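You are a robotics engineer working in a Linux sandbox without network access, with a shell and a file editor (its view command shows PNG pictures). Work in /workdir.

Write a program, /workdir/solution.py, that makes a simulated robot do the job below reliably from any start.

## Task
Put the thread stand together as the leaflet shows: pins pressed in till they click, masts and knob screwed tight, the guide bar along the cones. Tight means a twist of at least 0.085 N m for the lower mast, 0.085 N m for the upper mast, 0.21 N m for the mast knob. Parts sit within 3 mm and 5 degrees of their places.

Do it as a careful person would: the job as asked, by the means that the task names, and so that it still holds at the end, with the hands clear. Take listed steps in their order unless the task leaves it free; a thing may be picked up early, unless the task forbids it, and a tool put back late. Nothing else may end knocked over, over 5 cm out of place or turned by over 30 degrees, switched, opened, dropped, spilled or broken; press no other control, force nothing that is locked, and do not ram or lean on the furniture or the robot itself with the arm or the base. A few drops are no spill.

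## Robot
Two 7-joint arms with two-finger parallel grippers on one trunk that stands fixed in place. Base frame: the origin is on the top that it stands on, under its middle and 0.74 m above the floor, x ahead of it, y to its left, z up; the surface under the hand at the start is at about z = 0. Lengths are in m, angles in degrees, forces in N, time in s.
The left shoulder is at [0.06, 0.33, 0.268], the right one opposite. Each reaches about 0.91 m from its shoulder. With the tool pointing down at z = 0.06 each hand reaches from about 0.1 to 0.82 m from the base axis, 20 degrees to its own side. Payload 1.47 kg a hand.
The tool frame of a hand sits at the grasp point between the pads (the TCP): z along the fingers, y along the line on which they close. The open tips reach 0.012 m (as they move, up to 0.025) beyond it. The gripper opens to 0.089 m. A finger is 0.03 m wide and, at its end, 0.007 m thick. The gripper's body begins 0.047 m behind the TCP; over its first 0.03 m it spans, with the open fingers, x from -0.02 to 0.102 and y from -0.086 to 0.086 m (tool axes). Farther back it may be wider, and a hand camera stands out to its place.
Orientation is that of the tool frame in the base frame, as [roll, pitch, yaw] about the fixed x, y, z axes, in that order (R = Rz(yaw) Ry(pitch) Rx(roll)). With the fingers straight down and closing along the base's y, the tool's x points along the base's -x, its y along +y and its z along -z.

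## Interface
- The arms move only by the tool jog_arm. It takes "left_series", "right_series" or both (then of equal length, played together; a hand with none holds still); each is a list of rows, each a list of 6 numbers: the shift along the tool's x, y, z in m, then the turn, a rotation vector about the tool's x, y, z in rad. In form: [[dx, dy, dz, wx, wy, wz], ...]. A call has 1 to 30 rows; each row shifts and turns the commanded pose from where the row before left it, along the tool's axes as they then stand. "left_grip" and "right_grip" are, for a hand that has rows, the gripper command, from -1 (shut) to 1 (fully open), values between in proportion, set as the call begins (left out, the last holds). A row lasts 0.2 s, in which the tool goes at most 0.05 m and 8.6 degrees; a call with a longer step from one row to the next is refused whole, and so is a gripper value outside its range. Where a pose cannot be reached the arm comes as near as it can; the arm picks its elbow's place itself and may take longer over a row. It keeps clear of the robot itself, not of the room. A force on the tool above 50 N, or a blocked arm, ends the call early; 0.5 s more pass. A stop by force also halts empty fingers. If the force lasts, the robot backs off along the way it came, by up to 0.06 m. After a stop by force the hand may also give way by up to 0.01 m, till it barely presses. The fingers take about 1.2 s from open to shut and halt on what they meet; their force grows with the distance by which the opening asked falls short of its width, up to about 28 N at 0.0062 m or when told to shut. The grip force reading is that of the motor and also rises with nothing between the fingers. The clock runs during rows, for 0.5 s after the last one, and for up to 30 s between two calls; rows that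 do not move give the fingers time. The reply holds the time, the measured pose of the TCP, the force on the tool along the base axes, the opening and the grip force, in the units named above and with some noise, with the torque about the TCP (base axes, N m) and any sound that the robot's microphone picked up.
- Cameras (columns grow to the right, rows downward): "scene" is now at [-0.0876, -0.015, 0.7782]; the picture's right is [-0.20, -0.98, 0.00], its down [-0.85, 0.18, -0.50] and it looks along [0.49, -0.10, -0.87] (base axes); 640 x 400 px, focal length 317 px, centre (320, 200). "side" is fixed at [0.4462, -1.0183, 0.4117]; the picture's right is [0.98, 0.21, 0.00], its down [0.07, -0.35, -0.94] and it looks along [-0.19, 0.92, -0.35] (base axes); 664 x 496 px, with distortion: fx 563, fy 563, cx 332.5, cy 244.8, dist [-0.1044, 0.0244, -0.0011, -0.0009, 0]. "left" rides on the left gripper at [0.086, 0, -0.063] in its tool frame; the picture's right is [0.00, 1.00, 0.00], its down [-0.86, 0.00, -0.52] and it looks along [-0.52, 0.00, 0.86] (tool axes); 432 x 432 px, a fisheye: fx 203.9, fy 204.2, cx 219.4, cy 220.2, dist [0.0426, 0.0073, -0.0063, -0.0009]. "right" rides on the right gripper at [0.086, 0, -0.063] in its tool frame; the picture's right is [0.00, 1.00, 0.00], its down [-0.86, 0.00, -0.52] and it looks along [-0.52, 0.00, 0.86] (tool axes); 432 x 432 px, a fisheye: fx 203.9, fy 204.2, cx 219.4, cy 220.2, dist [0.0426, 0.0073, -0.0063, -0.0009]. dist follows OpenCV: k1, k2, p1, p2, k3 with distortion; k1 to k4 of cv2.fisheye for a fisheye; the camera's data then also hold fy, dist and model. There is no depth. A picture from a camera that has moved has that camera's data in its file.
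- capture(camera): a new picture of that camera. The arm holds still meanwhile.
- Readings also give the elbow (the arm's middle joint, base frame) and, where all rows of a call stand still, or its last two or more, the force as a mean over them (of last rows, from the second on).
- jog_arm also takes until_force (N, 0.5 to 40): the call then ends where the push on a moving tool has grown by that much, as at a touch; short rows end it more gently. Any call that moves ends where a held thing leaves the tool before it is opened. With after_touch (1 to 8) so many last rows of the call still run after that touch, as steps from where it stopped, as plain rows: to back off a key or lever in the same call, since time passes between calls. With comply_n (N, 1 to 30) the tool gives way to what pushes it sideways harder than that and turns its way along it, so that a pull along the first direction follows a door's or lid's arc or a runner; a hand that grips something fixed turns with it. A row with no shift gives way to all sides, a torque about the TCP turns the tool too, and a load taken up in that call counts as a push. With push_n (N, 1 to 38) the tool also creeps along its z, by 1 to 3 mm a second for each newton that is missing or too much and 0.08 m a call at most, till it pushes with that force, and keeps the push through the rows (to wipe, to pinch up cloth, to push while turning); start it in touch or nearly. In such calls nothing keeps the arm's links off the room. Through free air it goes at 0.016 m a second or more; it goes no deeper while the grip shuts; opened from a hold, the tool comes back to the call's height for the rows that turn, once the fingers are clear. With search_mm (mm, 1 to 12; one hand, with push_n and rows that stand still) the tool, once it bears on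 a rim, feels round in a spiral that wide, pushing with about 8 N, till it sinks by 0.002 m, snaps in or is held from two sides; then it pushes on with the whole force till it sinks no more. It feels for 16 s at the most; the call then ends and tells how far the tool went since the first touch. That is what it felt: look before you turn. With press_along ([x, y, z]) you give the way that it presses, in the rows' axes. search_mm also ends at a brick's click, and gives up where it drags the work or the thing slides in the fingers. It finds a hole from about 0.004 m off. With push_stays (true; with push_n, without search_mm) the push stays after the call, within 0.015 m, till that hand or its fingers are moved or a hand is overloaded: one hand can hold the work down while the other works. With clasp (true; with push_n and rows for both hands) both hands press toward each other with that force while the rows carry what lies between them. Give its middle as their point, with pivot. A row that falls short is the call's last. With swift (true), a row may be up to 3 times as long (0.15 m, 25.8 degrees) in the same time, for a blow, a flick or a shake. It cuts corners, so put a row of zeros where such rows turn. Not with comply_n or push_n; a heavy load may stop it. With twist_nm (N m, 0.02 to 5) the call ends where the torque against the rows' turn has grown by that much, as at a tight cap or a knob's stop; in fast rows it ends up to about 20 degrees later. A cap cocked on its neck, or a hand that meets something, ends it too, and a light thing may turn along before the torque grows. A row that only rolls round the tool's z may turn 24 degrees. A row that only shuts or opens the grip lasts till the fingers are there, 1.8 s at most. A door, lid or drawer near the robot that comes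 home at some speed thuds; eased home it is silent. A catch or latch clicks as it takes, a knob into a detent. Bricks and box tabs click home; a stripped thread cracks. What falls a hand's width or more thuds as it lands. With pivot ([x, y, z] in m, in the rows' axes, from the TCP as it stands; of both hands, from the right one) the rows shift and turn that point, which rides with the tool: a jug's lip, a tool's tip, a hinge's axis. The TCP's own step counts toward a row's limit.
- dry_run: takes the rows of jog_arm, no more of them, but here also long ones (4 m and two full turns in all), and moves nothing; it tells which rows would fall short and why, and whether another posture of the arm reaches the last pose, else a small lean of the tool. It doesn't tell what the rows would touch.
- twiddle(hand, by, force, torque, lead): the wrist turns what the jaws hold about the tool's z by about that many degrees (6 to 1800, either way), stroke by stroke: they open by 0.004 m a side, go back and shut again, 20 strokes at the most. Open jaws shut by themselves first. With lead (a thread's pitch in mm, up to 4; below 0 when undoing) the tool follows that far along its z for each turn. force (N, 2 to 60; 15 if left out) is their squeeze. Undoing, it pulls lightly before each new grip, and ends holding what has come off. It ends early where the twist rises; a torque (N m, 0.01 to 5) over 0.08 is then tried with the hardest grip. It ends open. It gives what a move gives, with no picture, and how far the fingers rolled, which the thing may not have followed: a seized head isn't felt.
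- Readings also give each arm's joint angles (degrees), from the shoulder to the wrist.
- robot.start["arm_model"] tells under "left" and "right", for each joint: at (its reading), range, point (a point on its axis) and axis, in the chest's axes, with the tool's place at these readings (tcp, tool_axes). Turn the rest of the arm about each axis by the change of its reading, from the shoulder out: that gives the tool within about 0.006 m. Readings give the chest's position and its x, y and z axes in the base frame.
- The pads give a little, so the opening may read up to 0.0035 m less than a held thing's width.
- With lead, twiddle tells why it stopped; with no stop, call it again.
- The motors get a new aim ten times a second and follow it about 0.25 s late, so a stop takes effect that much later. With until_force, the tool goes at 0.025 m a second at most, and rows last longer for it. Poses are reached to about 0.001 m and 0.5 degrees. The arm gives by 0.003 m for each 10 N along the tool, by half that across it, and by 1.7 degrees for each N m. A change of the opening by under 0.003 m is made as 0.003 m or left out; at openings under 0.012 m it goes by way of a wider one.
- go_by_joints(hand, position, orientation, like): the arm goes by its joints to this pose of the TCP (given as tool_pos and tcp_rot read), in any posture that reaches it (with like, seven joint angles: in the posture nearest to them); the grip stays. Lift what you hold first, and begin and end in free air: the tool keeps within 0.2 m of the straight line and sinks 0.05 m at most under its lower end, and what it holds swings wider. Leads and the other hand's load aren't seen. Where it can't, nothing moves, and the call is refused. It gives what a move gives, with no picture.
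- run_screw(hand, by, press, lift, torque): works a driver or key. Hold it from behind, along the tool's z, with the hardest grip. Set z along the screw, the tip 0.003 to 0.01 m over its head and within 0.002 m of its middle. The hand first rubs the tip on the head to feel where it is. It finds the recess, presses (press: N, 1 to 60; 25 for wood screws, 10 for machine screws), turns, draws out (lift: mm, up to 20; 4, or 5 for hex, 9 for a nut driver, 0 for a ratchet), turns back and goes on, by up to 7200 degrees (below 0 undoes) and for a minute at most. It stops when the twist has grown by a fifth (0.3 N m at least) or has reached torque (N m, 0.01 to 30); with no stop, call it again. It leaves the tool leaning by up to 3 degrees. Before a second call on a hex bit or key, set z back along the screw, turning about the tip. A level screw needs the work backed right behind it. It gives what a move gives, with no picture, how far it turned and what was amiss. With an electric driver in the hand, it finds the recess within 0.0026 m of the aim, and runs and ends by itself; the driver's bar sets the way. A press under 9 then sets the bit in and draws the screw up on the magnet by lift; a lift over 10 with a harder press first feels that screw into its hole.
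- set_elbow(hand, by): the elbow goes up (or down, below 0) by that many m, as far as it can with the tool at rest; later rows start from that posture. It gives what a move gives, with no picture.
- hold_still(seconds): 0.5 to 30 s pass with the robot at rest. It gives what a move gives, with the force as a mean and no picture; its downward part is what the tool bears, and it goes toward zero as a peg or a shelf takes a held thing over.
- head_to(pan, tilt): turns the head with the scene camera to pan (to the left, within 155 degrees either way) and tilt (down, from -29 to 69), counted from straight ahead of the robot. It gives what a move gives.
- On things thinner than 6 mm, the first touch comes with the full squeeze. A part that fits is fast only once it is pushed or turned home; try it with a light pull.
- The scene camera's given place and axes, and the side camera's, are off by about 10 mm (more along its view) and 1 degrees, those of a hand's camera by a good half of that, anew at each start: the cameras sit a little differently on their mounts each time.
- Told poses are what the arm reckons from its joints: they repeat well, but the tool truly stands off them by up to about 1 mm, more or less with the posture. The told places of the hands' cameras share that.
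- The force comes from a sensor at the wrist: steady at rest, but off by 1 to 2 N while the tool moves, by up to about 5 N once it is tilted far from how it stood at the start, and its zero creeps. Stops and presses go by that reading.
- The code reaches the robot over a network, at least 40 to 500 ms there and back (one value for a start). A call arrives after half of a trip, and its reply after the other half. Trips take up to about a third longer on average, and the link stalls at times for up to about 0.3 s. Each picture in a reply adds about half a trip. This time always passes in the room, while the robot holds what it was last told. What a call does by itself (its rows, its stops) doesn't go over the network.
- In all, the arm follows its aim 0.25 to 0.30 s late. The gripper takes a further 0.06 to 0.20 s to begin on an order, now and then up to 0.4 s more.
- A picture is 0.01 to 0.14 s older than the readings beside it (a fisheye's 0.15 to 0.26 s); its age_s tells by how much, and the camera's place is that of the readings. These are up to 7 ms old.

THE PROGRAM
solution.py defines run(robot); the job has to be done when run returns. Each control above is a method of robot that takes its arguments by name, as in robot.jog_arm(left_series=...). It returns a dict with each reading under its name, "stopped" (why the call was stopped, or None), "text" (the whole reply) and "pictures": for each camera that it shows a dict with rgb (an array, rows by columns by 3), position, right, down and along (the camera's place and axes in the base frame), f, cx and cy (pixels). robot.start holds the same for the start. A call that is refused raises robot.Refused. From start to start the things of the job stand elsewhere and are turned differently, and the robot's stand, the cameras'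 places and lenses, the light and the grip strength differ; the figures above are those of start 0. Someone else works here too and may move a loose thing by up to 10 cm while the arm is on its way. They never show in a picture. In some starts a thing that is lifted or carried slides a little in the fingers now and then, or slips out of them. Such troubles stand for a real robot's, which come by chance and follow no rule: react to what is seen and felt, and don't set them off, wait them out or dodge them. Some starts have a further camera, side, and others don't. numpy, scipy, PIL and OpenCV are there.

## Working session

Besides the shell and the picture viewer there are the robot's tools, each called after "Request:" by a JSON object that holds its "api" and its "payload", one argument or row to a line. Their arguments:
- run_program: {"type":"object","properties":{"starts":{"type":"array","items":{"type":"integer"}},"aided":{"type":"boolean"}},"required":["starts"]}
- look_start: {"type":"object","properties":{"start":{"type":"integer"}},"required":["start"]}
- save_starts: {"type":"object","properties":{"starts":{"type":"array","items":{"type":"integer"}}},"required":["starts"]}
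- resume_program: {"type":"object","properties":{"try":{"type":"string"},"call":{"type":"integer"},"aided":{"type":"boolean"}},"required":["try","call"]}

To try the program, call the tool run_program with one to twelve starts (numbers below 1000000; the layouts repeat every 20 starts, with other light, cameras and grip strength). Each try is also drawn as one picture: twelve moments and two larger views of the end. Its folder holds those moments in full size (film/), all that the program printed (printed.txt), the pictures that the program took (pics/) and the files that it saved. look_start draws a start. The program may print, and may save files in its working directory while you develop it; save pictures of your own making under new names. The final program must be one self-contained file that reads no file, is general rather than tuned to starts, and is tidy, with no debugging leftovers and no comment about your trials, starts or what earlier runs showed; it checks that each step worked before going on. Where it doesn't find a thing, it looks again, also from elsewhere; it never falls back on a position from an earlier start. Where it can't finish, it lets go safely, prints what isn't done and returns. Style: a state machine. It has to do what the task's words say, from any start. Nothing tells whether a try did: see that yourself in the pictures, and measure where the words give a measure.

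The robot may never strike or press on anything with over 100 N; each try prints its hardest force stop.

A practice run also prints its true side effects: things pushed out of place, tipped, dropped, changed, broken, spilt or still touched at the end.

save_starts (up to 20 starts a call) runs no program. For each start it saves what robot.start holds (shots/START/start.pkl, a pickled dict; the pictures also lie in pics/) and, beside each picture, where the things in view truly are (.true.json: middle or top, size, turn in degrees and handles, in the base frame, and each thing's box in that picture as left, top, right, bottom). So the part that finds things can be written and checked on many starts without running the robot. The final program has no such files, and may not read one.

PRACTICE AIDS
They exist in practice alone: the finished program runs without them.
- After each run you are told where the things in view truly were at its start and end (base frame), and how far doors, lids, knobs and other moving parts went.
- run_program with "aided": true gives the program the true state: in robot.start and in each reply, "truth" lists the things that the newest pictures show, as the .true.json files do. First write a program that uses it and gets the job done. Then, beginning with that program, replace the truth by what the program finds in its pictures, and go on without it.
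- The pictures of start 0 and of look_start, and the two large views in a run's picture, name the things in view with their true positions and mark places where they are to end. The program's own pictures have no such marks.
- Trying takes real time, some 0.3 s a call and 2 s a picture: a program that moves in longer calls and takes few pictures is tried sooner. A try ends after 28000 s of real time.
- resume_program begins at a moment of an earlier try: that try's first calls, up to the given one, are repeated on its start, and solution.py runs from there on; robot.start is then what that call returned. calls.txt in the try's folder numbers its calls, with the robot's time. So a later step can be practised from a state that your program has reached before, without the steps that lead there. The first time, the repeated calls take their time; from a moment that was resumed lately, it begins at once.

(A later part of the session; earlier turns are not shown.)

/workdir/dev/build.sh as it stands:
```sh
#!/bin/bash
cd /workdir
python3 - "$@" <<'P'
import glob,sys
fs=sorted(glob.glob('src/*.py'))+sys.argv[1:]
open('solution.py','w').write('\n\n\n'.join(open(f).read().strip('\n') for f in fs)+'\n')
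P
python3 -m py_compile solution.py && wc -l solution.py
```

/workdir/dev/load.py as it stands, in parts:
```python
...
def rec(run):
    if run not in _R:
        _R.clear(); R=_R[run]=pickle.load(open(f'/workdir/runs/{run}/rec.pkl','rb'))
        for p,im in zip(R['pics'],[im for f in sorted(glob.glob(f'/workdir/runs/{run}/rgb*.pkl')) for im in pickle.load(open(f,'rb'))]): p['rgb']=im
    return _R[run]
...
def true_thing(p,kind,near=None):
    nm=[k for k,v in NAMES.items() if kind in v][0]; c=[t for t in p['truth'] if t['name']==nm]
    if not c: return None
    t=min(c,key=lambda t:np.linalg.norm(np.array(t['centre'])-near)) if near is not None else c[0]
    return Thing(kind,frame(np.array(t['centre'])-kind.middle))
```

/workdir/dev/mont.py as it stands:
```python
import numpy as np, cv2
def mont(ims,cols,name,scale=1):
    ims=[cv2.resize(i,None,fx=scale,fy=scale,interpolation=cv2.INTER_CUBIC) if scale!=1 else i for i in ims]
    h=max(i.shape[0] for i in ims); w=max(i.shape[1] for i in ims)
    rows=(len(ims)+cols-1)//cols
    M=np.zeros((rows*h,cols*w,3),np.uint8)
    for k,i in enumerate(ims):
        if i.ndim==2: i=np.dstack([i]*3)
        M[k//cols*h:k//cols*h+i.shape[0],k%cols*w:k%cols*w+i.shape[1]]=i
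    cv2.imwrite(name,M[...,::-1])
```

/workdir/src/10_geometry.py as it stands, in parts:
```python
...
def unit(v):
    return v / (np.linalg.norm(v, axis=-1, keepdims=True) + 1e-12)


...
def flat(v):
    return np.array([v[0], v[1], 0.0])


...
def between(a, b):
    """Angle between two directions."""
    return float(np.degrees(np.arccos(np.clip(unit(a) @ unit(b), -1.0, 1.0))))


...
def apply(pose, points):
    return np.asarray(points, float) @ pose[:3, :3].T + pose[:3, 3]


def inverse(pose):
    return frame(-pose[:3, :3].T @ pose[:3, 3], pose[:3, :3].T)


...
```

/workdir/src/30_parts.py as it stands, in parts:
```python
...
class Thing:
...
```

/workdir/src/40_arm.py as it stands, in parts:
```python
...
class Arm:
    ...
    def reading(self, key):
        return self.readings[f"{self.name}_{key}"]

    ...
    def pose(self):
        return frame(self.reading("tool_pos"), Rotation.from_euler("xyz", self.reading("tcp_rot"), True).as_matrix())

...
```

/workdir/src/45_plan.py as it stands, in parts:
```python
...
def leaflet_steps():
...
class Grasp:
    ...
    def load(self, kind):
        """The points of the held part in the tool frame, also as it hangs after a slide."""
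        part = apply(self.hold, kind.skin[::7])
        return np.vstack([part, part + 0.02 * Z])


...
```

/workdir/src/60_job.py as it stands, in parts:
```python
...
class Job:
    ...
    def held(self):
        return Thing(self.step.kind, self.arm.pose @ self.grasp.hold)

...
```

Request:
{"api": "run_program", "payload": {
  "starts": [61,44,40,43,45,48,49,66],
  "aided": true
}}

```text
start 61: the program ran to its end; ended at 1154 s after 411 calls; force stops 0; side effects: none; picture: runs/032_start61/film.png
truly, at the start (base frame, m): thread stand base middle [0.237, -0.134, 0.017], turned -98.0 degrees; cone holder middle [0.274, 0.211, 0.026], turned -139.0 degrees; quilting thread cone middle [0.432, -0.487, 0.022], turned -112.0 degrees; cone holder middle [0.238, 0.138, 0.026], turned -98.0 degrees; quilting thread cone middle [0.268, -0.516, 0.058], turned -122.0 degrees; cone holder middle [0.216, 0.065, 0.026], turned -98.0 degrees; quilting thread cone middle [0.403, -0.358, 0.043], turned 131.0 degrees; stand pincushion middle [0.411, 0.009, 0.023], turned 100.0 degrees; guide bar middle [0.147, -0.415, 0.022], turned -98.0 degrees; cone pin middle [0.376, 0.185, 0.053], turned -98.0 degrees; cone pin middle [0.367, 0.121, 0.053], turned -98.0 degrees; cone pin middle [0.359, 0.057, 0.053], turned -98.0 degrees; lower mast middle [0.227, -0.34, 0.067], turned -98.0 degrees; upper mast middle [0.205, -0.508, 0.06], turned -98.0 degrees; mast knob middle [0.214, -0.424, 0.019], turned -98.0 degrees; thread stand leaflet middle [0.545, -0.175, 0.133], turned -97.0 degrees
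truly, at the end (base frame, m): thread stand base middle [0.237, -0.134, 0.017], turned -98.0 degrees; cone holder middle [0.192, -0.213, 0.041], turned -131.0 degrees; quilting thread cone middle [0.214, -0.046, 0.076], turned 161.0 degrees; cone holder middle [0.203, -0.13, 0.041], turned -107.0 degrees; quilting thread cone middle [0.204, -0.131, 0.076], turned -20.0 degrees; cone holder middle [0.214, -0.045, 0.041], turned -104.0 degrees; quilting thread cone middle [0.192, -0.212, 0.076], turned -86.0 degrees; stand pincushion middle [0.267, -0.221, 0.039], turned 91.0 degrees; guide bar middle [0.283, -0.139, 0.209], turned 83.0 degrees; cone pin middle [0.192, -0.214, 0.051], turned 165.0 degrees; cone pin middle [0.203, -0.13, 0.051], turned -106.0 degrees; cone pin middle [0.214, -0.045, 0.051], turned -119.0 degrees; lower mast middle [0.282, -0.14, 0.079], turned -60.0 degrees; upper mast middle [0.282, -0.14, 0.172], turned 2.0 degrees; mast knob middle [0.282, -0.14, 0.224], turned -54.0 degrees; cone board middle [0.233, -0.426, 0.011], turned -98.0 degrees
The thread stand is together.
sim 1154 real 3603 cpu 100 rss 359 middle holder/check: part is not in its place

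start 44: the program ran to its end; ended at 1137 s after 389 calls; force stops 0; side effects: none; picture: runs/032_start44/film.png
truly, at the start (base frame, m): thread stand base middle [0.257, -0.081, 0.017], turned -86.0 degrees; cone holder middle [0.197, 0.315, 0.022], turned 12.0 degrees; quilting thread cone middle [0.507, -0.361, 0.022], turned -100.0 degrees; cone holder middle [0.222, 0.189, 0.026], turned -80.0 degrees; quilting thread cone middle [0.368, -0.473, 0.058], turned -48.0 degrees; cone holder middle [0.224, 0.113, 0.026], turned -80.0 degrees; quilting thread cone middle [0.341, -0.37, 0.058], turned -45.0 degrees; stand pincushion middle [0.286, 0.181, 0.027], turned 91.0 degrees; guide bar middle [0.223, -0.374, 0.022], turned -86.0 degrees; cone pin middle [0.338, 0.276, 0.053], turned -80.0 degrees; cone pin middle [0.35, 0.212, 0.053], turned -80.0 degrees; cone pin middle [0.362, 0.148, 0.053], turned -80.0 degrees; lower mast middle [0.287, -0.284, 0.067], turned -86.0 degrees; upper mast middle [0.298, -0.454, 0.06], turned -86.0 degrees; mast knob middle [0.301, -0.514, 0.014], turned -148.0 degrees; thread stand leaflet middle [0.538, -0.03, 0.133], turned -87.0 degrees
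truly, at the end (base frame, m): thread stand base middle [0.257, -0.081, 0.017], turned -86.0 degrees; cone holder middle [0.222, -0.084, 0.041], turned -1.0 degrees; quilting thread cone middle [0.217, 0.004, 0.076], turned 82.0 degrees; cone holder middle [0.217, 0.002, 0.041], turned -89.0 degrees; quilting thread cone middle [0.221, -0.084, 0.076], turned 32.0 degrees; cone holder middle [0.228, -0.168, 0.041], turned -107.0 degrees; quilting thread cone middle [0.228, -0.168, 0.076], turned 8.0 degrees; stand pincushion middle [0.302, -0.16, 0.039], turned 56.0 degrees; guide bar middle [0.303, -0.079, 0.209], turned 93.0 degrees; cone pin middle [0.228, -0.168, 0.051], turned -106.0 degrees; cone pin middle [0.222, -0.083, 0.051], turned -121.0 degrees; cone pin middle [0.217, 0.002, 0.051], turned -109.0 degrees; lower mast middle [0.302, -0.078, 0.079], turned -54.0 degrees; upper mast middle [0.302, -0.078, 0.172], turned -17.0 degrees; mast knob middle [0.302, -0.078, 0.224], turned 10.0 degrees; cone board middle [0.311, -0.368, 0.011], turned -86.0 degrees
The thread stand is together.
sim 1137 real 3330 cpu 93 rss 350 red cone/carry: DROP

start 40: the program ran to its end; ended at 1232 s after 393 calls; force stops 0; side effects: none; picture: runs/032_start40/film.png
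truly, at the start (base frame, m): thread stand base middle [0.253, -0.079, 0.017], turned -97.0 degrees; cone holder middle [0.216, 0.298, 0.026], turned 168.0 degrees; quilting thread cone middle [0.348, -0.398, 0.058], turned 82.0 degrees; cone holder middle [0.311, 0.224, 0.026], turned -171.0 degrees; quilting thread cone middle [0.428, -0.514, 0.022], turned 87.0 degrees; cone holder middle [0.389, 0.052, 0.023], turned -25.0 degrees; quilting thread cone middle [0.424, -0.206, 0.022], turned -34.0 degrees; stand pincushion middle [0.254, 0.099, 0.027], turned -133.0 degrees; guide bar middle [0.166, -0.361, 0.022], turned -97.0 degrees; cone pin middle [0.387, 0.242, 0.053], turned -97.0 degrees; cone pin middle [0.379, 0.177, 0.053], turned -97.0 degrees; cone pin middle [0.371, 0.113, 0.053], turned -97.0 degrees; lower mast middle [0.246, -0.285, 0.067], turned -97.0 degrees; upper mast middle [0.226, -0.454, 0.06], turned -97.0 degrees; mast knob middle [0.233, -0.339, 0.019], turned 171.0 degrees; pin board middle [0.309, 0.186, 0.011], turned -97.0 degrees
truly, at the end (base frame, m): thread stand base middle [0.253, -0.08, 0.017], turned -97.0 degrees; cone holder middle [0.208, -0.16, 0.041], turned 148.0 degrees; quilting thread cone middle [0.228, 0.009, 0.076], turned 163.0 degrees; cone holder middle [0.219, -0.075, 0.041], turned 133.0 degrees; quilting thread cone middle [0.22, -0.075, 0.076], turned 123.0 degrees; cone holder middle [0.229, 0.009, 0.041], turned -47.0 degrees; quilting thread cone middle [0.207, -0.158, 0.076], turned 16.0 degrees; stand pincushion middle [0.283, -0.166, 0.039], turned -158.0 degrees; guide bar middle [0.298, -0.086, 0.209], turned 83.0 degrees; cone pin middle [0.208, -0.16, 0.051], turned -101.0 degrees; cone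 pin middle [0.218, -0.075, 0.051], turned -133.0 degrees; cone pin middle [0.228, 0.009, 0.051], turned -118.0 degrees; lower mast middle [0.298, -0.085, 0.079], turned -85.0 degrees; upper mast middle [0.298, -0.085, 0.172], turned -18.0 degrees; mast knob middle [0.298, -0.085, 0.224], turned -148.0 degrees; cone board middle [0.253, -0.372, 0.011], turned -97.0 degrees
The thread stand is together.
sim 1232 real 3712 cpu 90 rss 346

start 43: the program ran to its end; ended at 1142 s after 348 calls; force stops 0; side effects: none; picture: runs/032_start43/film.png
truly, at the start (base frame, m): thread stand base middle [0.284, -0.106, 0.017], turned -96.0 degrees; cone holder middle [0.181, 0.331, 0.018], turned -97.0 degrees; quilting thread cone middle [0.451, -0.453, 0.05], turned -7.0 degrees; cone holder middle [0.275, 0.167, 0.026], turned -96.0 degrees; quilting thread cone middle [0.434, -0.592, 0.022], turned -135.0 degrees; cone holder middle [0.347, 0.18, 0.026], turned 57.0 degrees; quilting thread cone middle [0.378, -0.38, 0.058], turned -130.0 degrees; stand pincushion middle [0.315, 0.09, 0.027], turned 0.0 degrees; guide bar middle [0.203, -0.389, 0.022], turned -96.0 degrees; cone pin middle [0.41, 0.219, 0.053], turned -96.0 degrees; cone pin middle [0.404, 0.154, 0.053], turned -96.0 degrees; cone pin middle [0.398, 0.089, 0.053], turned -96.0 degrees; lower mast middle [0.281, -0.311, 0.067], turned -96.0 degrees; upper mast middle [0.265, -0.48, 0.06], turned -96.0 degrees; mast knob middle [0.262, -0.373, 0.019], turned 25.0 degrees; pin board middle [0.334, 0.161, 0.011], turned -96.0 degrees
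truly, at the end (base frame, m): thread stand base middle [0.284, -0.106, 0.017], turned -96.0 degrees; cone holder middle [0.241, -0.187, 0.041], turned -102.0 degrees; quilting thread cone middle [0.258, -0.018, 0.076], turned 63.0 degrees; cone holder middle [0.249, -0.102, 0.041], turned -118.0 degrees; quilting thread cone middle [0.249, -0.102, 0.076], turned -12.0 degrees; cone holder middle [0.258, -0.017, 0.041], turned 22.0 degrees; quilting thread cone middle [0.242, -0.188, 0.076], turned -82.0 degrees; stand pincushion middle [0.315, -0.192, 0.039], turned -23.0 degrees; guide bar middle [0.329, -0.11, 0.209], turned 84.0 degrees; cone pin middle [0.241, -0.187, 0.051], turned -146.0 degrees; cone pin middle [0.249, -0.102, 0.051], turned -132.0 degrees; cone pin middle [0.257, -0.018, 0.051], turned -116.0 degrees; lower mast middle [0.328, -0.11, 0.079], turned -56.0 degrees; upper mast middle [0.328, -0.11, 0.172], turned -138.0 degrees; mast knob middle [0.328, -0.11, 0.224], turned 88.0 degrees; cone board middle [0.291, -0.398, 0.011], turned -95.0 degrees
The thread stand is together.
sim 1142 real 3442 cpu 80 rss 348

start 45: the program ran to its end; ended at 1060 s after 355 calls; force stops 0; side effects: none; picture: runs/032_start45/film.png
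truly, at the start (base frame, m): thread stand base middle [0.293, -0.127, 0.017], turned -87.0 degrees; cone holder middle [0.094, 0.215, 0.018], turned -134.0 degrees; quilting thread cone middle [0.404, -0.418, 0.058], turned -114.0 degrees; cone holder middle [0.242, 0.14, 0.026], turned -87.0 degrees; quilting thread cone middle [0.541, -0.577, 0.022], turned 46.0 degrees; cone holder middle [0.397, 0.03, 0.024], turned -84.0 degrees; quilting thread cone middle [0.506, -0.404, 0.05], turned -123.0 degrees; stand pincushion middle [0.29, 0.212, 0.027], turned -175.0 degrees; guide bar middle [0.257, -0.42, 0.022], turned -87.0 degrees; cone pin middle [0.368, 0.213, 0.053], turned -87.0 degrees; cone pin middle [0.371, 0.148, 0.053], turned -87.0 degrees; cone pin middle [0.375, 0.083, 0.053], turned -87.0 degrees; lower mast middle [0.322, -0.331, 0.067], turned -87.0 degrees; upper mast middle [0.332, -0.501, 0.06], turned -87.0 degrees; mast knob middle [0.302, -0.428, 0.019], turned -169.0 degrees; cone board middle [0.344, -0.415, 0.011], turned -87.0 degrees
truly, at the end (base frame, m): thread stand base middle [0.293, -0.128, 0.017], turned -87.0 degrees; cone holder middle [0.262, -0.214, 0.041], turned -56.0 degrees; quilting thread cone middle [0.253, -0.046, 0.076], turned -48.0 degrees; cone holder middle [0.258, -0.13, 0.041], turned -114.0 degrees; quilting thread cone middle [0.26, -0.129, 0.076], turned -120.0 degrees; cone holder middle [0.254, -0.045, 0.041], turned -84.0 degrees; quilting thread cone middle [0.262, -0.213, 0.076], turned -85.0 degrees; stand pincushion middle [0.337, -0.208, 0.039], turned 156.0 degrees; guide bar middle [0.338, -0.125, 0.209], turned 93.0 degrees; cone pin middle [0.263, -0.215, 0.051], turned -113.0 degrees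; cone pin middle [0.258, -0.13, 0.051], turned -130.0 degrees; cone pin middle [0.253, -0.045, 0.051], turned -115.0 degrees; lower mast middle [0.338, -0.125, 0.079], turned -53.0 degrees; upper mast middle [0.338, -0.125, 0.172], turned -21.0 degrees; mast knob middle [0.338, -0.125, 0.224], turned -130.0 degrees; cone board middle [0.344, -0.415, 0.011], turned -87.0 degrees
The thread stand is together.
sim 1060 real 3269 cpu 82 rss 347

start 48: the program ran to its end; ended at 1538 s after 598 calls; force stops 0; side effects: none; picture: runs/032_start48/film.png
truly, at the start (base frame, m): thread stand base middle [0.279, -0.146, 0.017], turned -56.0 degrees; cone holder middle [-0.076, 0.08, 0.018], turned 149.0 degrees; quilting thread cone middle [0.641, -0.251, 0.022], turned -66.0 degrees; cone holder middle [0.098, 0.057, 0.026], turned -56.0 degrees; quilting thread cone middle [0.649, -0.489, 0.022], turned 25.0 degrees; cone holder middle [0.131, -0.012, 0.026], turned -56.0 degrees; quilting thread cone middle [0.486, -0.245, 0.058], turned -56.0 degrees; stand pincushion middle [0.18, 0.034, 0.027], turned -97.0 degrees; guide bar middle [0.399, -0.416, 0.022], turned -56.0 degrees; cone pin middle [0.169, 0.184, 0.053], turned -56.0 degrees; cone pin middle [0.206, 0.13, 0.053], turned -56.0 degrees; cone pin middle [0.242, 0.077, 0.053], turned -56.0 degrees; lower mast middle [0.409, -0.306, 0.067], turned -56.0 degrees; upper mast middle [0.505, -0.446, 0.06], turned -56.0 degrees; mast knob middle [0.455, -0.377, 0.019], turned -56.0 degrees; thread stand leaflet middle [0.499, 0.031, 0.133], turned -59.0 degrees
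truly, at the end (base frame, m): thread stand base middle [0.279, -0.146, 0.017], turned -56.0 degrees; cone holder middle [0.298, -0.236, 0.041], turned -107.0 degrees; quilting thread cone middle [0.202, -0.096, 0.076], turned -139.0 degrees; cone holder middle [0.251, -0.166, 0.041], turned -94.0 degrees; quilting thread cone middle [0.25, -0.166, 0.076], turned -91.0 degrees; cone holder middle [0.202, -0.096, 0.041], turned -80.0 degrees; quilting thread cone middle [0.298, -0.235, 0.076], turned -47.0 degrees; stand pincushion middle [0.358, -0.191, 0.039], turned -94.0 degrees; guide bar middle [0.317, -0.121, 0.209], turned -56.0 degrees; cone pin middle [0.298, -0.236, 0.051], turned -39.0 degrees; cone pin middle [0.25, -0.166, 0.051], turned -66.0 degrees; cone pin middle [0.202, -0.096, 0.051], turned -66.0 degrees; lower mast middle [0.317, -0.121, 0.079], turned -20.0 degrees; upper mast middle [0.317, -0.121, 0.172], turned -8.0 degrees; mast knob middle [0.317, -0.121, 0.224], turned -33.0 degrees
The thread stand is together.
sim 1538 real 4241 cpu 179 rss 387 red cone/carry: DROP

start 49: the program ran to its end; ended at 1299 s after 510 calls; force stops 0; side effects: none; picture: runs/032_start49/film.png
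truly, at the start (base frame, m): thread stand base middle [0.25, 0.034, 0.017], turned -84.0 degrees; cone holder middle [0.042, 0.431, 0.018], turned -82.0 degrees; quilting thread cone middle [0.396, -0.242, 0.058], turned -84.0 degrees; cone holder middle [0.221, 0.335, 0.026], turned 21.0 degrees; quilting thread cone middle [0.398, -0.445, 0.022], turned 7.0 degrees; cone holder middle [0.182, 0.223, 0.026], turned -84.0 degrees; quilting thread cone middle [0.386, -0.15, 0.058], turned -84.0 degrees; stand pincushion middle [0.255, 0.237, 0.027], turned -64.0 degrees; guide bar middle [0.229, -0.26, 0.022], turned -84.0 degrees; cone pin middle [0.307, 0.377, 0.053], turned -84.0 degrees; cone pin middle [0.314, 0.313, 0.053], turned -84.0 degrees; cone pin middle [0.322, 0.248, 0.053], turned -84.0 degrees; lower mast middle [0.289, -0.168, 0.067], turned -84.0 degrees; upper mast middle [0.308, -0.337, 0.06], turned -84.0 degrees; mast knob middle [0.28, -0.424, 0.011], turned -3.0 degrees; thread stand leaflet middle [0.507, 0.134, 0.133], turned -85.0 degrees
truly, at the end (base frame, m): thread stand base middle [0.25, 0.034, 0.017], turned -84.0 degrees; cone holder middle [0.224, -0.054, 0.041], turned 88.0 degrees; quilting thread cone middle [0.205, 0.115, 0.076], turned -32.0 degrees; cone holder middle [0.215, 0.03, 0.041], turned -47.0 degrees; quilting thread cone middle [0.215, 0.03, 0.076], turned 178.0 degrees; cone holder middle [0.206, 0.115, 0.041], turned -114.0 degrees; quilting thread cone middle [0.225, -0.054, 0.076], turned -47.0 degrees; stand pincushion middle [0.299, -0.043, 0.039], turned -71.0 degrees; guide bar middle [0.295, 0.04, 0.209], turned -84.0 degrees; cone pin middle [0.224, -0.054, 0.051], turned -167.0 degrees; cone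 pin middle [0.215, 0.03, 0.051], turned -138.0 degrees; cone pin middle [0.205, 0.115, 0.051], turned -123.0 degrees; lower mast middle [0.294, 0.039, 0.079], turned -59.0 degrees; upper mast middle [0.294, 0.039, 0.172], turned -19.0 degrees; mast knob middle [0.294, 0.039, 0.224], turned 55.0 degrees; pin board middle [0.245, 0.305, 0.011], turned -84.0 degrees
The thread stand is together.
sim 1299 real 3925 cpu 152 rss 393

start 66: the program ran to its end; ended at 1107 s after 350 calls; force stops 0; side effects: none; picture: runs/032_start66/film.png
truly, at the start (base frame, m): thread stand base middle [0.26, -0.154, 0.017], turned -92.0 degrees; cone holder middle [0.109, 0.195, 0.018], turned 55.0 degrees; quilting thread cone middle [0.387, -0.427, 0.058], turned -6.0 degrees; cone holder middle [0.417, 0.087, 0.023], turned 9.0 degrees; quilting thread cone middle [0.434, -0.637, 0.022], turned 36.0 degrees; cone holder middle [0.219, 0.042, 0.026], turned -92.0 degrees; quilting thread cone middle [0.4, -0.348, 0.058], turned 115.0 degrees; stand pincushion middle [0.308, 0.034, 0.027], turned -133.0 degrees; guide bar middle [0.199, -0.443, 0.022], turned -92.0 degrees; cone pin middle [0.365, 0.178, 0.053], turned -92.0 degrees; cone pin middle [0.363, 0.113, 0.053], turned -92.0 degrees; cone pin middle [0.361, 0.048, 0.053], turned -92.0 degrees; lower mast middle [0.272, -0.36, 0.067], turned -92.0 degrees; upper mast middle [0.267, -0.529, 0.06], turned -92.0 degrees; mast knob middle [0.241, -0.609, 0.011], turned 11.0 degrees; pin board middle [0.293, 0.115, 0.011], turned -92.0 degrees
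truly, at the end (base frame, m): thread stand base middle [0.261, -0.154, 0.017], turned -92.0 degrees; cone holder middle [0.224, -0.238, 0.041], turned 130.0 degrees; quilting thread cone middle [0.226, -0.068, 0.076], turned 68.0 degrees; cone holder middle [0.226, -0.153, 0.041], turned -41.0 degrees; quilting thread cone middle [0.227, -0.153, 0.076], turned 164.0 degrees; cone holder middle [0.227, -0.068, 0.041], turned -96.0 degrees; quilting thread cone middle [0.225, -0.238, 0.076], turned 145.0 degrees; stand pincushion middle [0.299, -0.237, 0.039], turned -164.0 degrees; guide bar middle [0.306, -0.155, 0.209], turned 89.0 degrees; cone pin middle [0.223, -0.238, 0.051], turned -49.0 degrees; cone pin middle [0.228, -0.068, 0.051], turned -123.0 degrees; cone pin middle [0.226, -0.153, 0.051], turned -91.0 degrees; lower mast middle [0.306, -0.155, 0.079], turned -50.0 degrees; upper mast middle [0.306, -0.155, 0.172], turned -14.0 degrees; mast knob middle [0.306, -0.155, 0.224], turned 79.0 degrees; cone board middle [0.287, -0.445, 0.011], turned -92.0 degrees
The thread stand is together.
sim 1107 real 3350 cpu 86 rss 370
```

```bash
cd /workdir && cp -r src bak/src_ctx8b; cat > dev/ends.py <<'E'
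import pickle,glob,sys,numpy as np
for f in sorted(sum((glob.glob(f'/workdir/runs/{r}_start*/rec.pkl') for r in sys.argv[1:]),[])):
    R=pickle.load(open(f,'rb')); T=R['pics'][-1]['truth']; T={(t['name'],tuple(t['centre'])):t for p in R['pics'][-3:] for t in p['truth']}.values()
    b=[t for t in T if t['name']=='thread stand base']
    if not b: continue
    b=b[0]; a=np.radians(b['yaw']+180); M=np.array([[np.cos(a),np.sin(a)],[-np.sin(a),np.cos(a)]]); out=[]
    for nm in ('cone pin','cone holder','quilting thread cone','stand pincushion'):
        L=sorted(((M@(np.array(t['centre'][:2])-b['centre'][:2])*1000,t['tilt']) for t in T if t['name']==nm),key=lambda e:-e[0][0])
        P=[(-82,-40)] if 'cush' in nm else [(85,35),(0,35),(-85,35)]
        out.append(' '.join('%.1f/%d'%(np.linalg.norm(p-q),t) for (p,t),q in zip(L,P)))
    print(f[14:25],' | '.join(out))
E
python dev/ends.py 027 031 032
```

```text
027_start12 0.6/0 0.2/0 0.6/0 | 0.6/0 1.0/0 0.4/0 | 0.6/0 1.5/0 1.8/0 | 1.0/0
027_start13 0.8/0 0.6/0 0.8/0 | 0.8/0 0.6/0 0.8/0 | 2.6/0 0.6/0 0.7/0 | 0.5/0
027_start14 0.2/0 0.2/0 0.7/0 | 1.2/0 0.9/0 0.7/0 | 1.2/0 1.4/0 2.0/0 | 1.1/0
027_start18 0.3/0 0.4/0 0.2/0 | 0.3/0 0.4/0 0.8/0 | 2.3/0 1.4/0 2.0/0 | 0.5/0
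027_start20 0.5/0 0.4/0 0.1/0 | 0.7/0 0.8/0 1.1/0 | 2.9/0 0.8/0 1.1/0 | 1.3/0
027_start29 0.3/0 0.4/0 0.2/0 | 1.3/0 0.7/0 0.2/0 | 1.6/0 0.7/0 0.8/0 | 0.5/0
027_start30 1.0/0 0.2/0 1.0/0 | 1.0/0 0.2/0 0.2/0 | 1.2/0 0.8/0 1.0/0 | 0.9/0
027_start6/ 0.2/0 0.2/0 1.0/0 | 1.0/0 1.0/0 1.0/0 | 2.3/0 1.0/0 2.3/0 | 1.1/0
031_start41 0.2/0 1.1/0 1.6/0 | 1.2/0 0.9/0 1.6/0 | 2.2/0 1.9/0 3.5/0 | 1.8/0
031_start42 0.9/0 0.4/0 0.9/0 | 0.1/0 0.4/0 0.7/0 | 0.9/0 1.5/0 0.5/0 | 0.6/0
031_start44 0.9/1 0.4/0 0.2/1 | 1.9/1 0.6/0 1.0/1 | 391.8/0 397.8/95 335.4/0 | 1.2/0
031_start46 0.2/0 1.0/0 1.0/0 | 0.2/0 1.0/0 1.0/0 | 0.2/0 1.0/0 0.7/0 | 1.1/0
031_start47 0.8/0 0.6/0 0.8/0 | 0.8/0 0.6/0 0.8/0 | 2.2/0 1.9/0 0.8/0 | 0.9/0
031_start51 0.6/0 0.4/0 0.8/0 | 2.0/0 0.7/0 1.3/0 | 0.6/0 0.4/0 1.0/0 | 0.4/0
031_start52 0.6/0 0.2/0 0.4/0 | 0.6/0 1.0/0 0.6/0 | 1.7/0 1.0/0 1.1/0 | 0.3/0
031_start56 1.2/0 0.9/0 0.2/0 | 1.1/0 0.9/0 1.1/0 | 2.0/0 1.9/0 2.1/0 | 0.5/0
032_start40 0.7/0 0.8/0 0.1/0 | 0.5/0 1.0/0 0.1/0 | 0.7/0 1.9/0 2.3/0 | 0.4/0
032_start43 1.1/0 0.4/0 0.7/0 | 0.8/0 0.4/0 0.7/0 | 0.2/0 0.4/0 2.0/0 | 0.3/0
032_start44 1.1/0 0.4/0 0.2/0 | 1.1/0 0.6/0 0.2/0 | 2.8/0 1.2/0 0.2/0 | 0.6/0
032_start45 0.6/0 0.2/0 0.6/0 | 0.4/0 0.2/0 0.9/0 | 1.2/0 2.1/0 1.8/0 | 0.3/0
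032_start48 1.0/0 0.4/0 0.5/0 | 1.0/0 1.1/0 0.5/0 | 1.0/0 0.4/0 1.1/0 | 0.6/0
032_start49 1.3/0 0.4/0 0.2/0 | 0.3/0 0.4/0 0.2/0 | 1.3/0 0.4/0 0.9/0 | 0.7/0
032_start61 0.2/0 1.1/0 1.6/0 | 0.2/0 1.1/0 1.5/0 | 1.1/0 2.5/0 2.0/0 | 1.8/0
032_start66 1.0/0 0.2/0 0.3/0 | 2.0/0 0.2/0 1.0/0 | 3.0/0 1.0/0 2.0/0 | 1.0/0
```

```bash
cd /workdir && cat > /tmp/cb.py <<'E'
exec(open('/workdir/dev/load.py').read())
steps={s.name:s for s in leaflet_steps()}; rows=[]
for f in sorted(sum((glob.glob(f'/workdir/runs/{r}_start*/rec.pkl') for r in ('023','025','026','027','031','032')),[])):
    try: R=pickle.load(open(f,'rb'))
    except Exception: continue
    P=R['pics']
    for i,p in enumerate(P):
        if p['state']=='check' and 'cone' in p['step'] and P[i-1]['state']=='carry':
            st=steps[p['step']]; seat=apply(p['base'],st.place); g=lambda q,k:true_thing(q,k,seat+.08*Z)
            c,h,pin=g(p,st.kind),g(p,HOLDER),g(p,PIN); q=P[i-1]; held=true_thing(q,st.kind,q['tool'][:3,3])
            if None in (c,h,pin,held) or gap(c.centre,seat)>.01: continue
            y=unit(flat(q['tool'][:3,1])); A=np.array([np.cross(Z,y),y]); lean=between(q['tool'][:3,2],-Z)
            rows.append(np.r_[lean,A@(c.centre-pin.centre)*1e3,A@(c.centre-h.centre)*1e3,A@(seat-pin.centre)*1e3,A@(held.centre-pin.centre)*1e3,A@(Thing(st.kind,q['tool']@p['hold']).centre-held.centre)*1e3])
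rows=np.array(rows)
for nm,m in (('lean<10',rows[:,0]<10),('lean>10',rows[:,0]>=10)):
    print(nm,m.sum(),'cone-pin, cone-holder, seat-pin, held-pin, est-held (x,y)\n mean',rows[m,1:].mean(0),'\n sd  ',rows[m,1:].std(0))
    print(' |cone-pin|',np.sort(np.hypot(*rows[m,1:3].T))[-10:],'\n |cone-holder|',np.sort(np.hypot(*rows[m,3:5].T))[-10:])
E
python /tmp/cb.py
```

```text
lean<10 69 cone-pin, cone-holder, seat-pin, held-pin, est-held (x,y)
 mean [-0.76  0.06 -0.43 -0.01 -0.27 -0.02  0.29 -0.04  0.54  0.03] 
 sd   [0.93 0.83 0.78 0.72 0.7  0.63 1.18 0.98 0.66 0.62]
 |cone-pin| [2.24 2.24 2.24 2.24 2.24 2.24 2.24 2.24 2.24 3.16] 
 |cone-holder| [1.41 1.41 1.41 1.41 1.41 1.41 2.   2.24 2.24 2.24]
lean>10 52 cone-pin, cone-holder, seat-pin, held-pin, est-held (x,y)
 mean [ 0.52  0.4   0.42  0.3  -0.11  0.07  1.55  0.13 -0.72  0.07] 
 sd   [0.96 0.84 0.78 0.78 0.61 0.53 1.41 1.42 0.97 0.62]
 |cone-pin| [2.   2.   2.   2.   2.24 2.24 2.24 2.24 3.16 3.16] 
 |cone-holder| [1.41 1.41 1.41 2.   2.   2.   2.   2.24 2.24 3.16]
```

```bash
cd /workdir && grep -n "cone call\|plan " runs/027_start13/log.txt | grep -A6 "PLAN .* cone" | grep "CHECK\|plan " | cut -c1-90; cat > dev/exp_play.py <<'E'
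def run(robot):
    import pickle
    robot.start['arm_model'] = pickle.load(open('/workdir/shots/0/start.pkl', 'rb'))['arm_model']
    arm = Arm(robot, 'right', dict(robot.start))
    arm.jog([np.r_[0.0012 * Z @ arm.pose[:3, :3], 0, 0, 0], STILL, STILL]); p0 = arm.pose; f0 = np.array(arm.reading('force'))
    for sign in (1, -1, 1):
        out = []
        for k in range(30):
            arm.jog([np.r_[0, sign * 0.0004, 0, 0, 0, 0], STILL, STILL])
            y = apply(inverse(p0), arm.pose[:3, 3])[1] * 1000; f = (np.array(arm.reading('force')) - f0) @ p0[:3, 1]
            out.append('%.1f:%.1f' % (y, f))
            if abs(f) > 3.5 and k > 3: break
        T = robot.capture(camera='right')['truth']
        print(' '.join(out)); print([(t['name'][-6:], t['centre'], t['tilt']) for t in T if gap(t['centre'], p0[:3, 3]) < .03])
E
dev/build.sh dev/exp_play.py
```

```text
243: 509.3   plan right lean 62 slant 34 roll 3->126 w 46.7 cost 1.12 cpu 1.3
258: 545.0 CHECK red cone call 240
269: 561.9   plan right lean 76 slant 19 roll 2->57 w 46.5 cost 0.58 cpu 0.7
284: 594.0 CHECK yellow cone call 263
290: 602.9   plan right lean 0 slant 0 roll 62->66 w 49.1 cost 0.17 cpu 0.5
305: 628.4 CHECK blue cone call 279
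2033 solution.py
```

Request:
{"api": "resume_program", "payload": {
  "try": "027_start13",
  "call": 279,
  "aided": true
}}

```text
start 13: the program ran to its end; ended at 711 s after 70 calls; force stops 0; side effects: stand cone2 is still touched; picture: runs/033_start13/film.png
truly, at the start (base frame, m): thread stand base middle [0.266, -0.101, 0.017], turned -89.0 degrees; cone holder middle [0.168, 0.33, 0.018], turned -56.0 degrees; quilting thread cone middle [0.511, -0.421, 0.022], turned -100.0 degrees; cone holder middle [0.226, 0.169, 0.026], turned -89.0 degrees; quilting thread cone middle [0.491, -0.525, 0.022], turned -125.0 degrees; cone holder middle [0.215, 0.093, 0.026], turned -89.0 degrees; quilting thread cone middle [0.4, -0.275, 0.058], turned 88.0 degrees; stand pincushion middle [0.304, 0.097, 0.027], turned 84.0 degrees; guide bar middle [0.218, -0.392, 0.022], turned -89.0 degrees; cone pin middle [0.355, 0.236, 0.053], turned -89.0 degrees; cone pin middle [0.356, 0.171, 0.053], turned -89.0 degrees; cone pin middle [0.357, 0.106, 0.053], turned -89.0 degrees; lower mast middle [0.286, -0.305, 0.067], turned -89.0 degrees; upper mast middle [0.289, -0.475, 0.06], turned -89.0 degrees; mast knob middle [0.224, -0.555, 0.011], turned 165.0 degrees; thread stand leaflet middle [0.575, -0.1, 0.133], turned -95.0 degrees
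truly, at the end (base frame, m): thread stand base middle [0.266, -0.101, 0.017], turned -89.0 degrees; cone holder middle [0.234, -0.186, 0.041], turned -56.0 degrees; quilting thread cone middle [0.227, -0.016, 0.076], turned 119.0 degrees; cone holder middle [0.231, -0.101, 0.041], turned -115.0 degrees; quilting thread cone middle [0.231, -0.101, 0.076], turned 86.0 degrees; cone holder middle [0.229, -0.016, 0.041], turned -102.0 degrees; quilting thread cone middle [0.237, -0.186, 0.077], turned 124.0 degrees; stand pincushion middle [0.307, -0.182, 0.039], turned 69.0 degrees; guide bar middle [0.218, -0.392, 0.022], turned -89.0 degrees; cone pin middle [0.233, -0.186, 0.051], turned -148.0 degrees; cone pin middle [0.231, -0.101, 0.051], turned -134.0 degrees; cone pin middle [0.229, -0.016, 0.051], turned -117.0 degrees; lower mast middle [0.311, -0.1, 0.079], turned -56.0 degrees; upper mast middle [0.289, -0.475, 0.06], turned -89.0 degrees; mast knob middle [0.224, -0.555, 0.011], turned 165.0 degrees; cone board middle [0.306, -0.39, 0.011], turned -89.0 degrees
0.0:-0.2 0.1:-0.2 0.9:-0.1 0.9:0.0 1.6:-0.1 1.6:0.0 2.9:0.1 2.8:0.0 3.1:-2.2 3.2:-2.6 3.6:-3.1 3.7:-3.7
[('holder', [0.233, -0.186, 0.041], 1), ('d cone', [0.236, -0.185, 0.077], 1), ('ne pin', [0.233, -0.186, 0.051], 1)]
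3.8:-3.6 3.8:-3.4 3.5:-1.6 3.4:-0.5 3.3:-0.0 2.0:0.0 2.2:0.1 2.2:0.3 0.9:0.2 0.9:0.2 -0.2:0.3 -0.2:0.3 -0.2:0.2 -0.9:0.1 -0.9:0.4 -0.9:0.3 -1.9:0.3 -1.9:0.3 -3.2:0.9 -3.3:0.9 -3.3:0.6 -3.8:2.4 -3.8:2.4 -4.1:3.1 -4.2:3.2 -4.4:4.0
[('holder', [0.231, -0.187, 0.041], 1), ('d cone', [0.228, -0.187, 0.077], 1), ('ne pin', [0.231, -0.187, 0.051], 1)]
-4.3:3.6 -4.3:3.7 -4.0:2.0 -4.0:1.7 -3.5:0.1 -3.5:0.3 -2.5:0.2 -2.5:0.3 -2.5:0.3 -1.4:0.0 -1.5:0.2 -0.5:-0.1 -0.6:0.0 -0.6:-0.1 0.3:-0.0 0.3:0.0 1.6:-0.1 1.6:-0.1 1.6:0.0 2.2:-0.1 2.2:-0.1 2.8:-1.9 2.9:-1.9 2.9:-1.8 3.5:-2.3 3.5:-2.3 3.8:-3.3 4.5:-4.0
[('holder', [0.234, -0.186, 0.041], 2), ('d cone', [0.237, -0.186, 0.077], 2), ('ne pin', [0.233, -0.186, 0.051], 2)]
```

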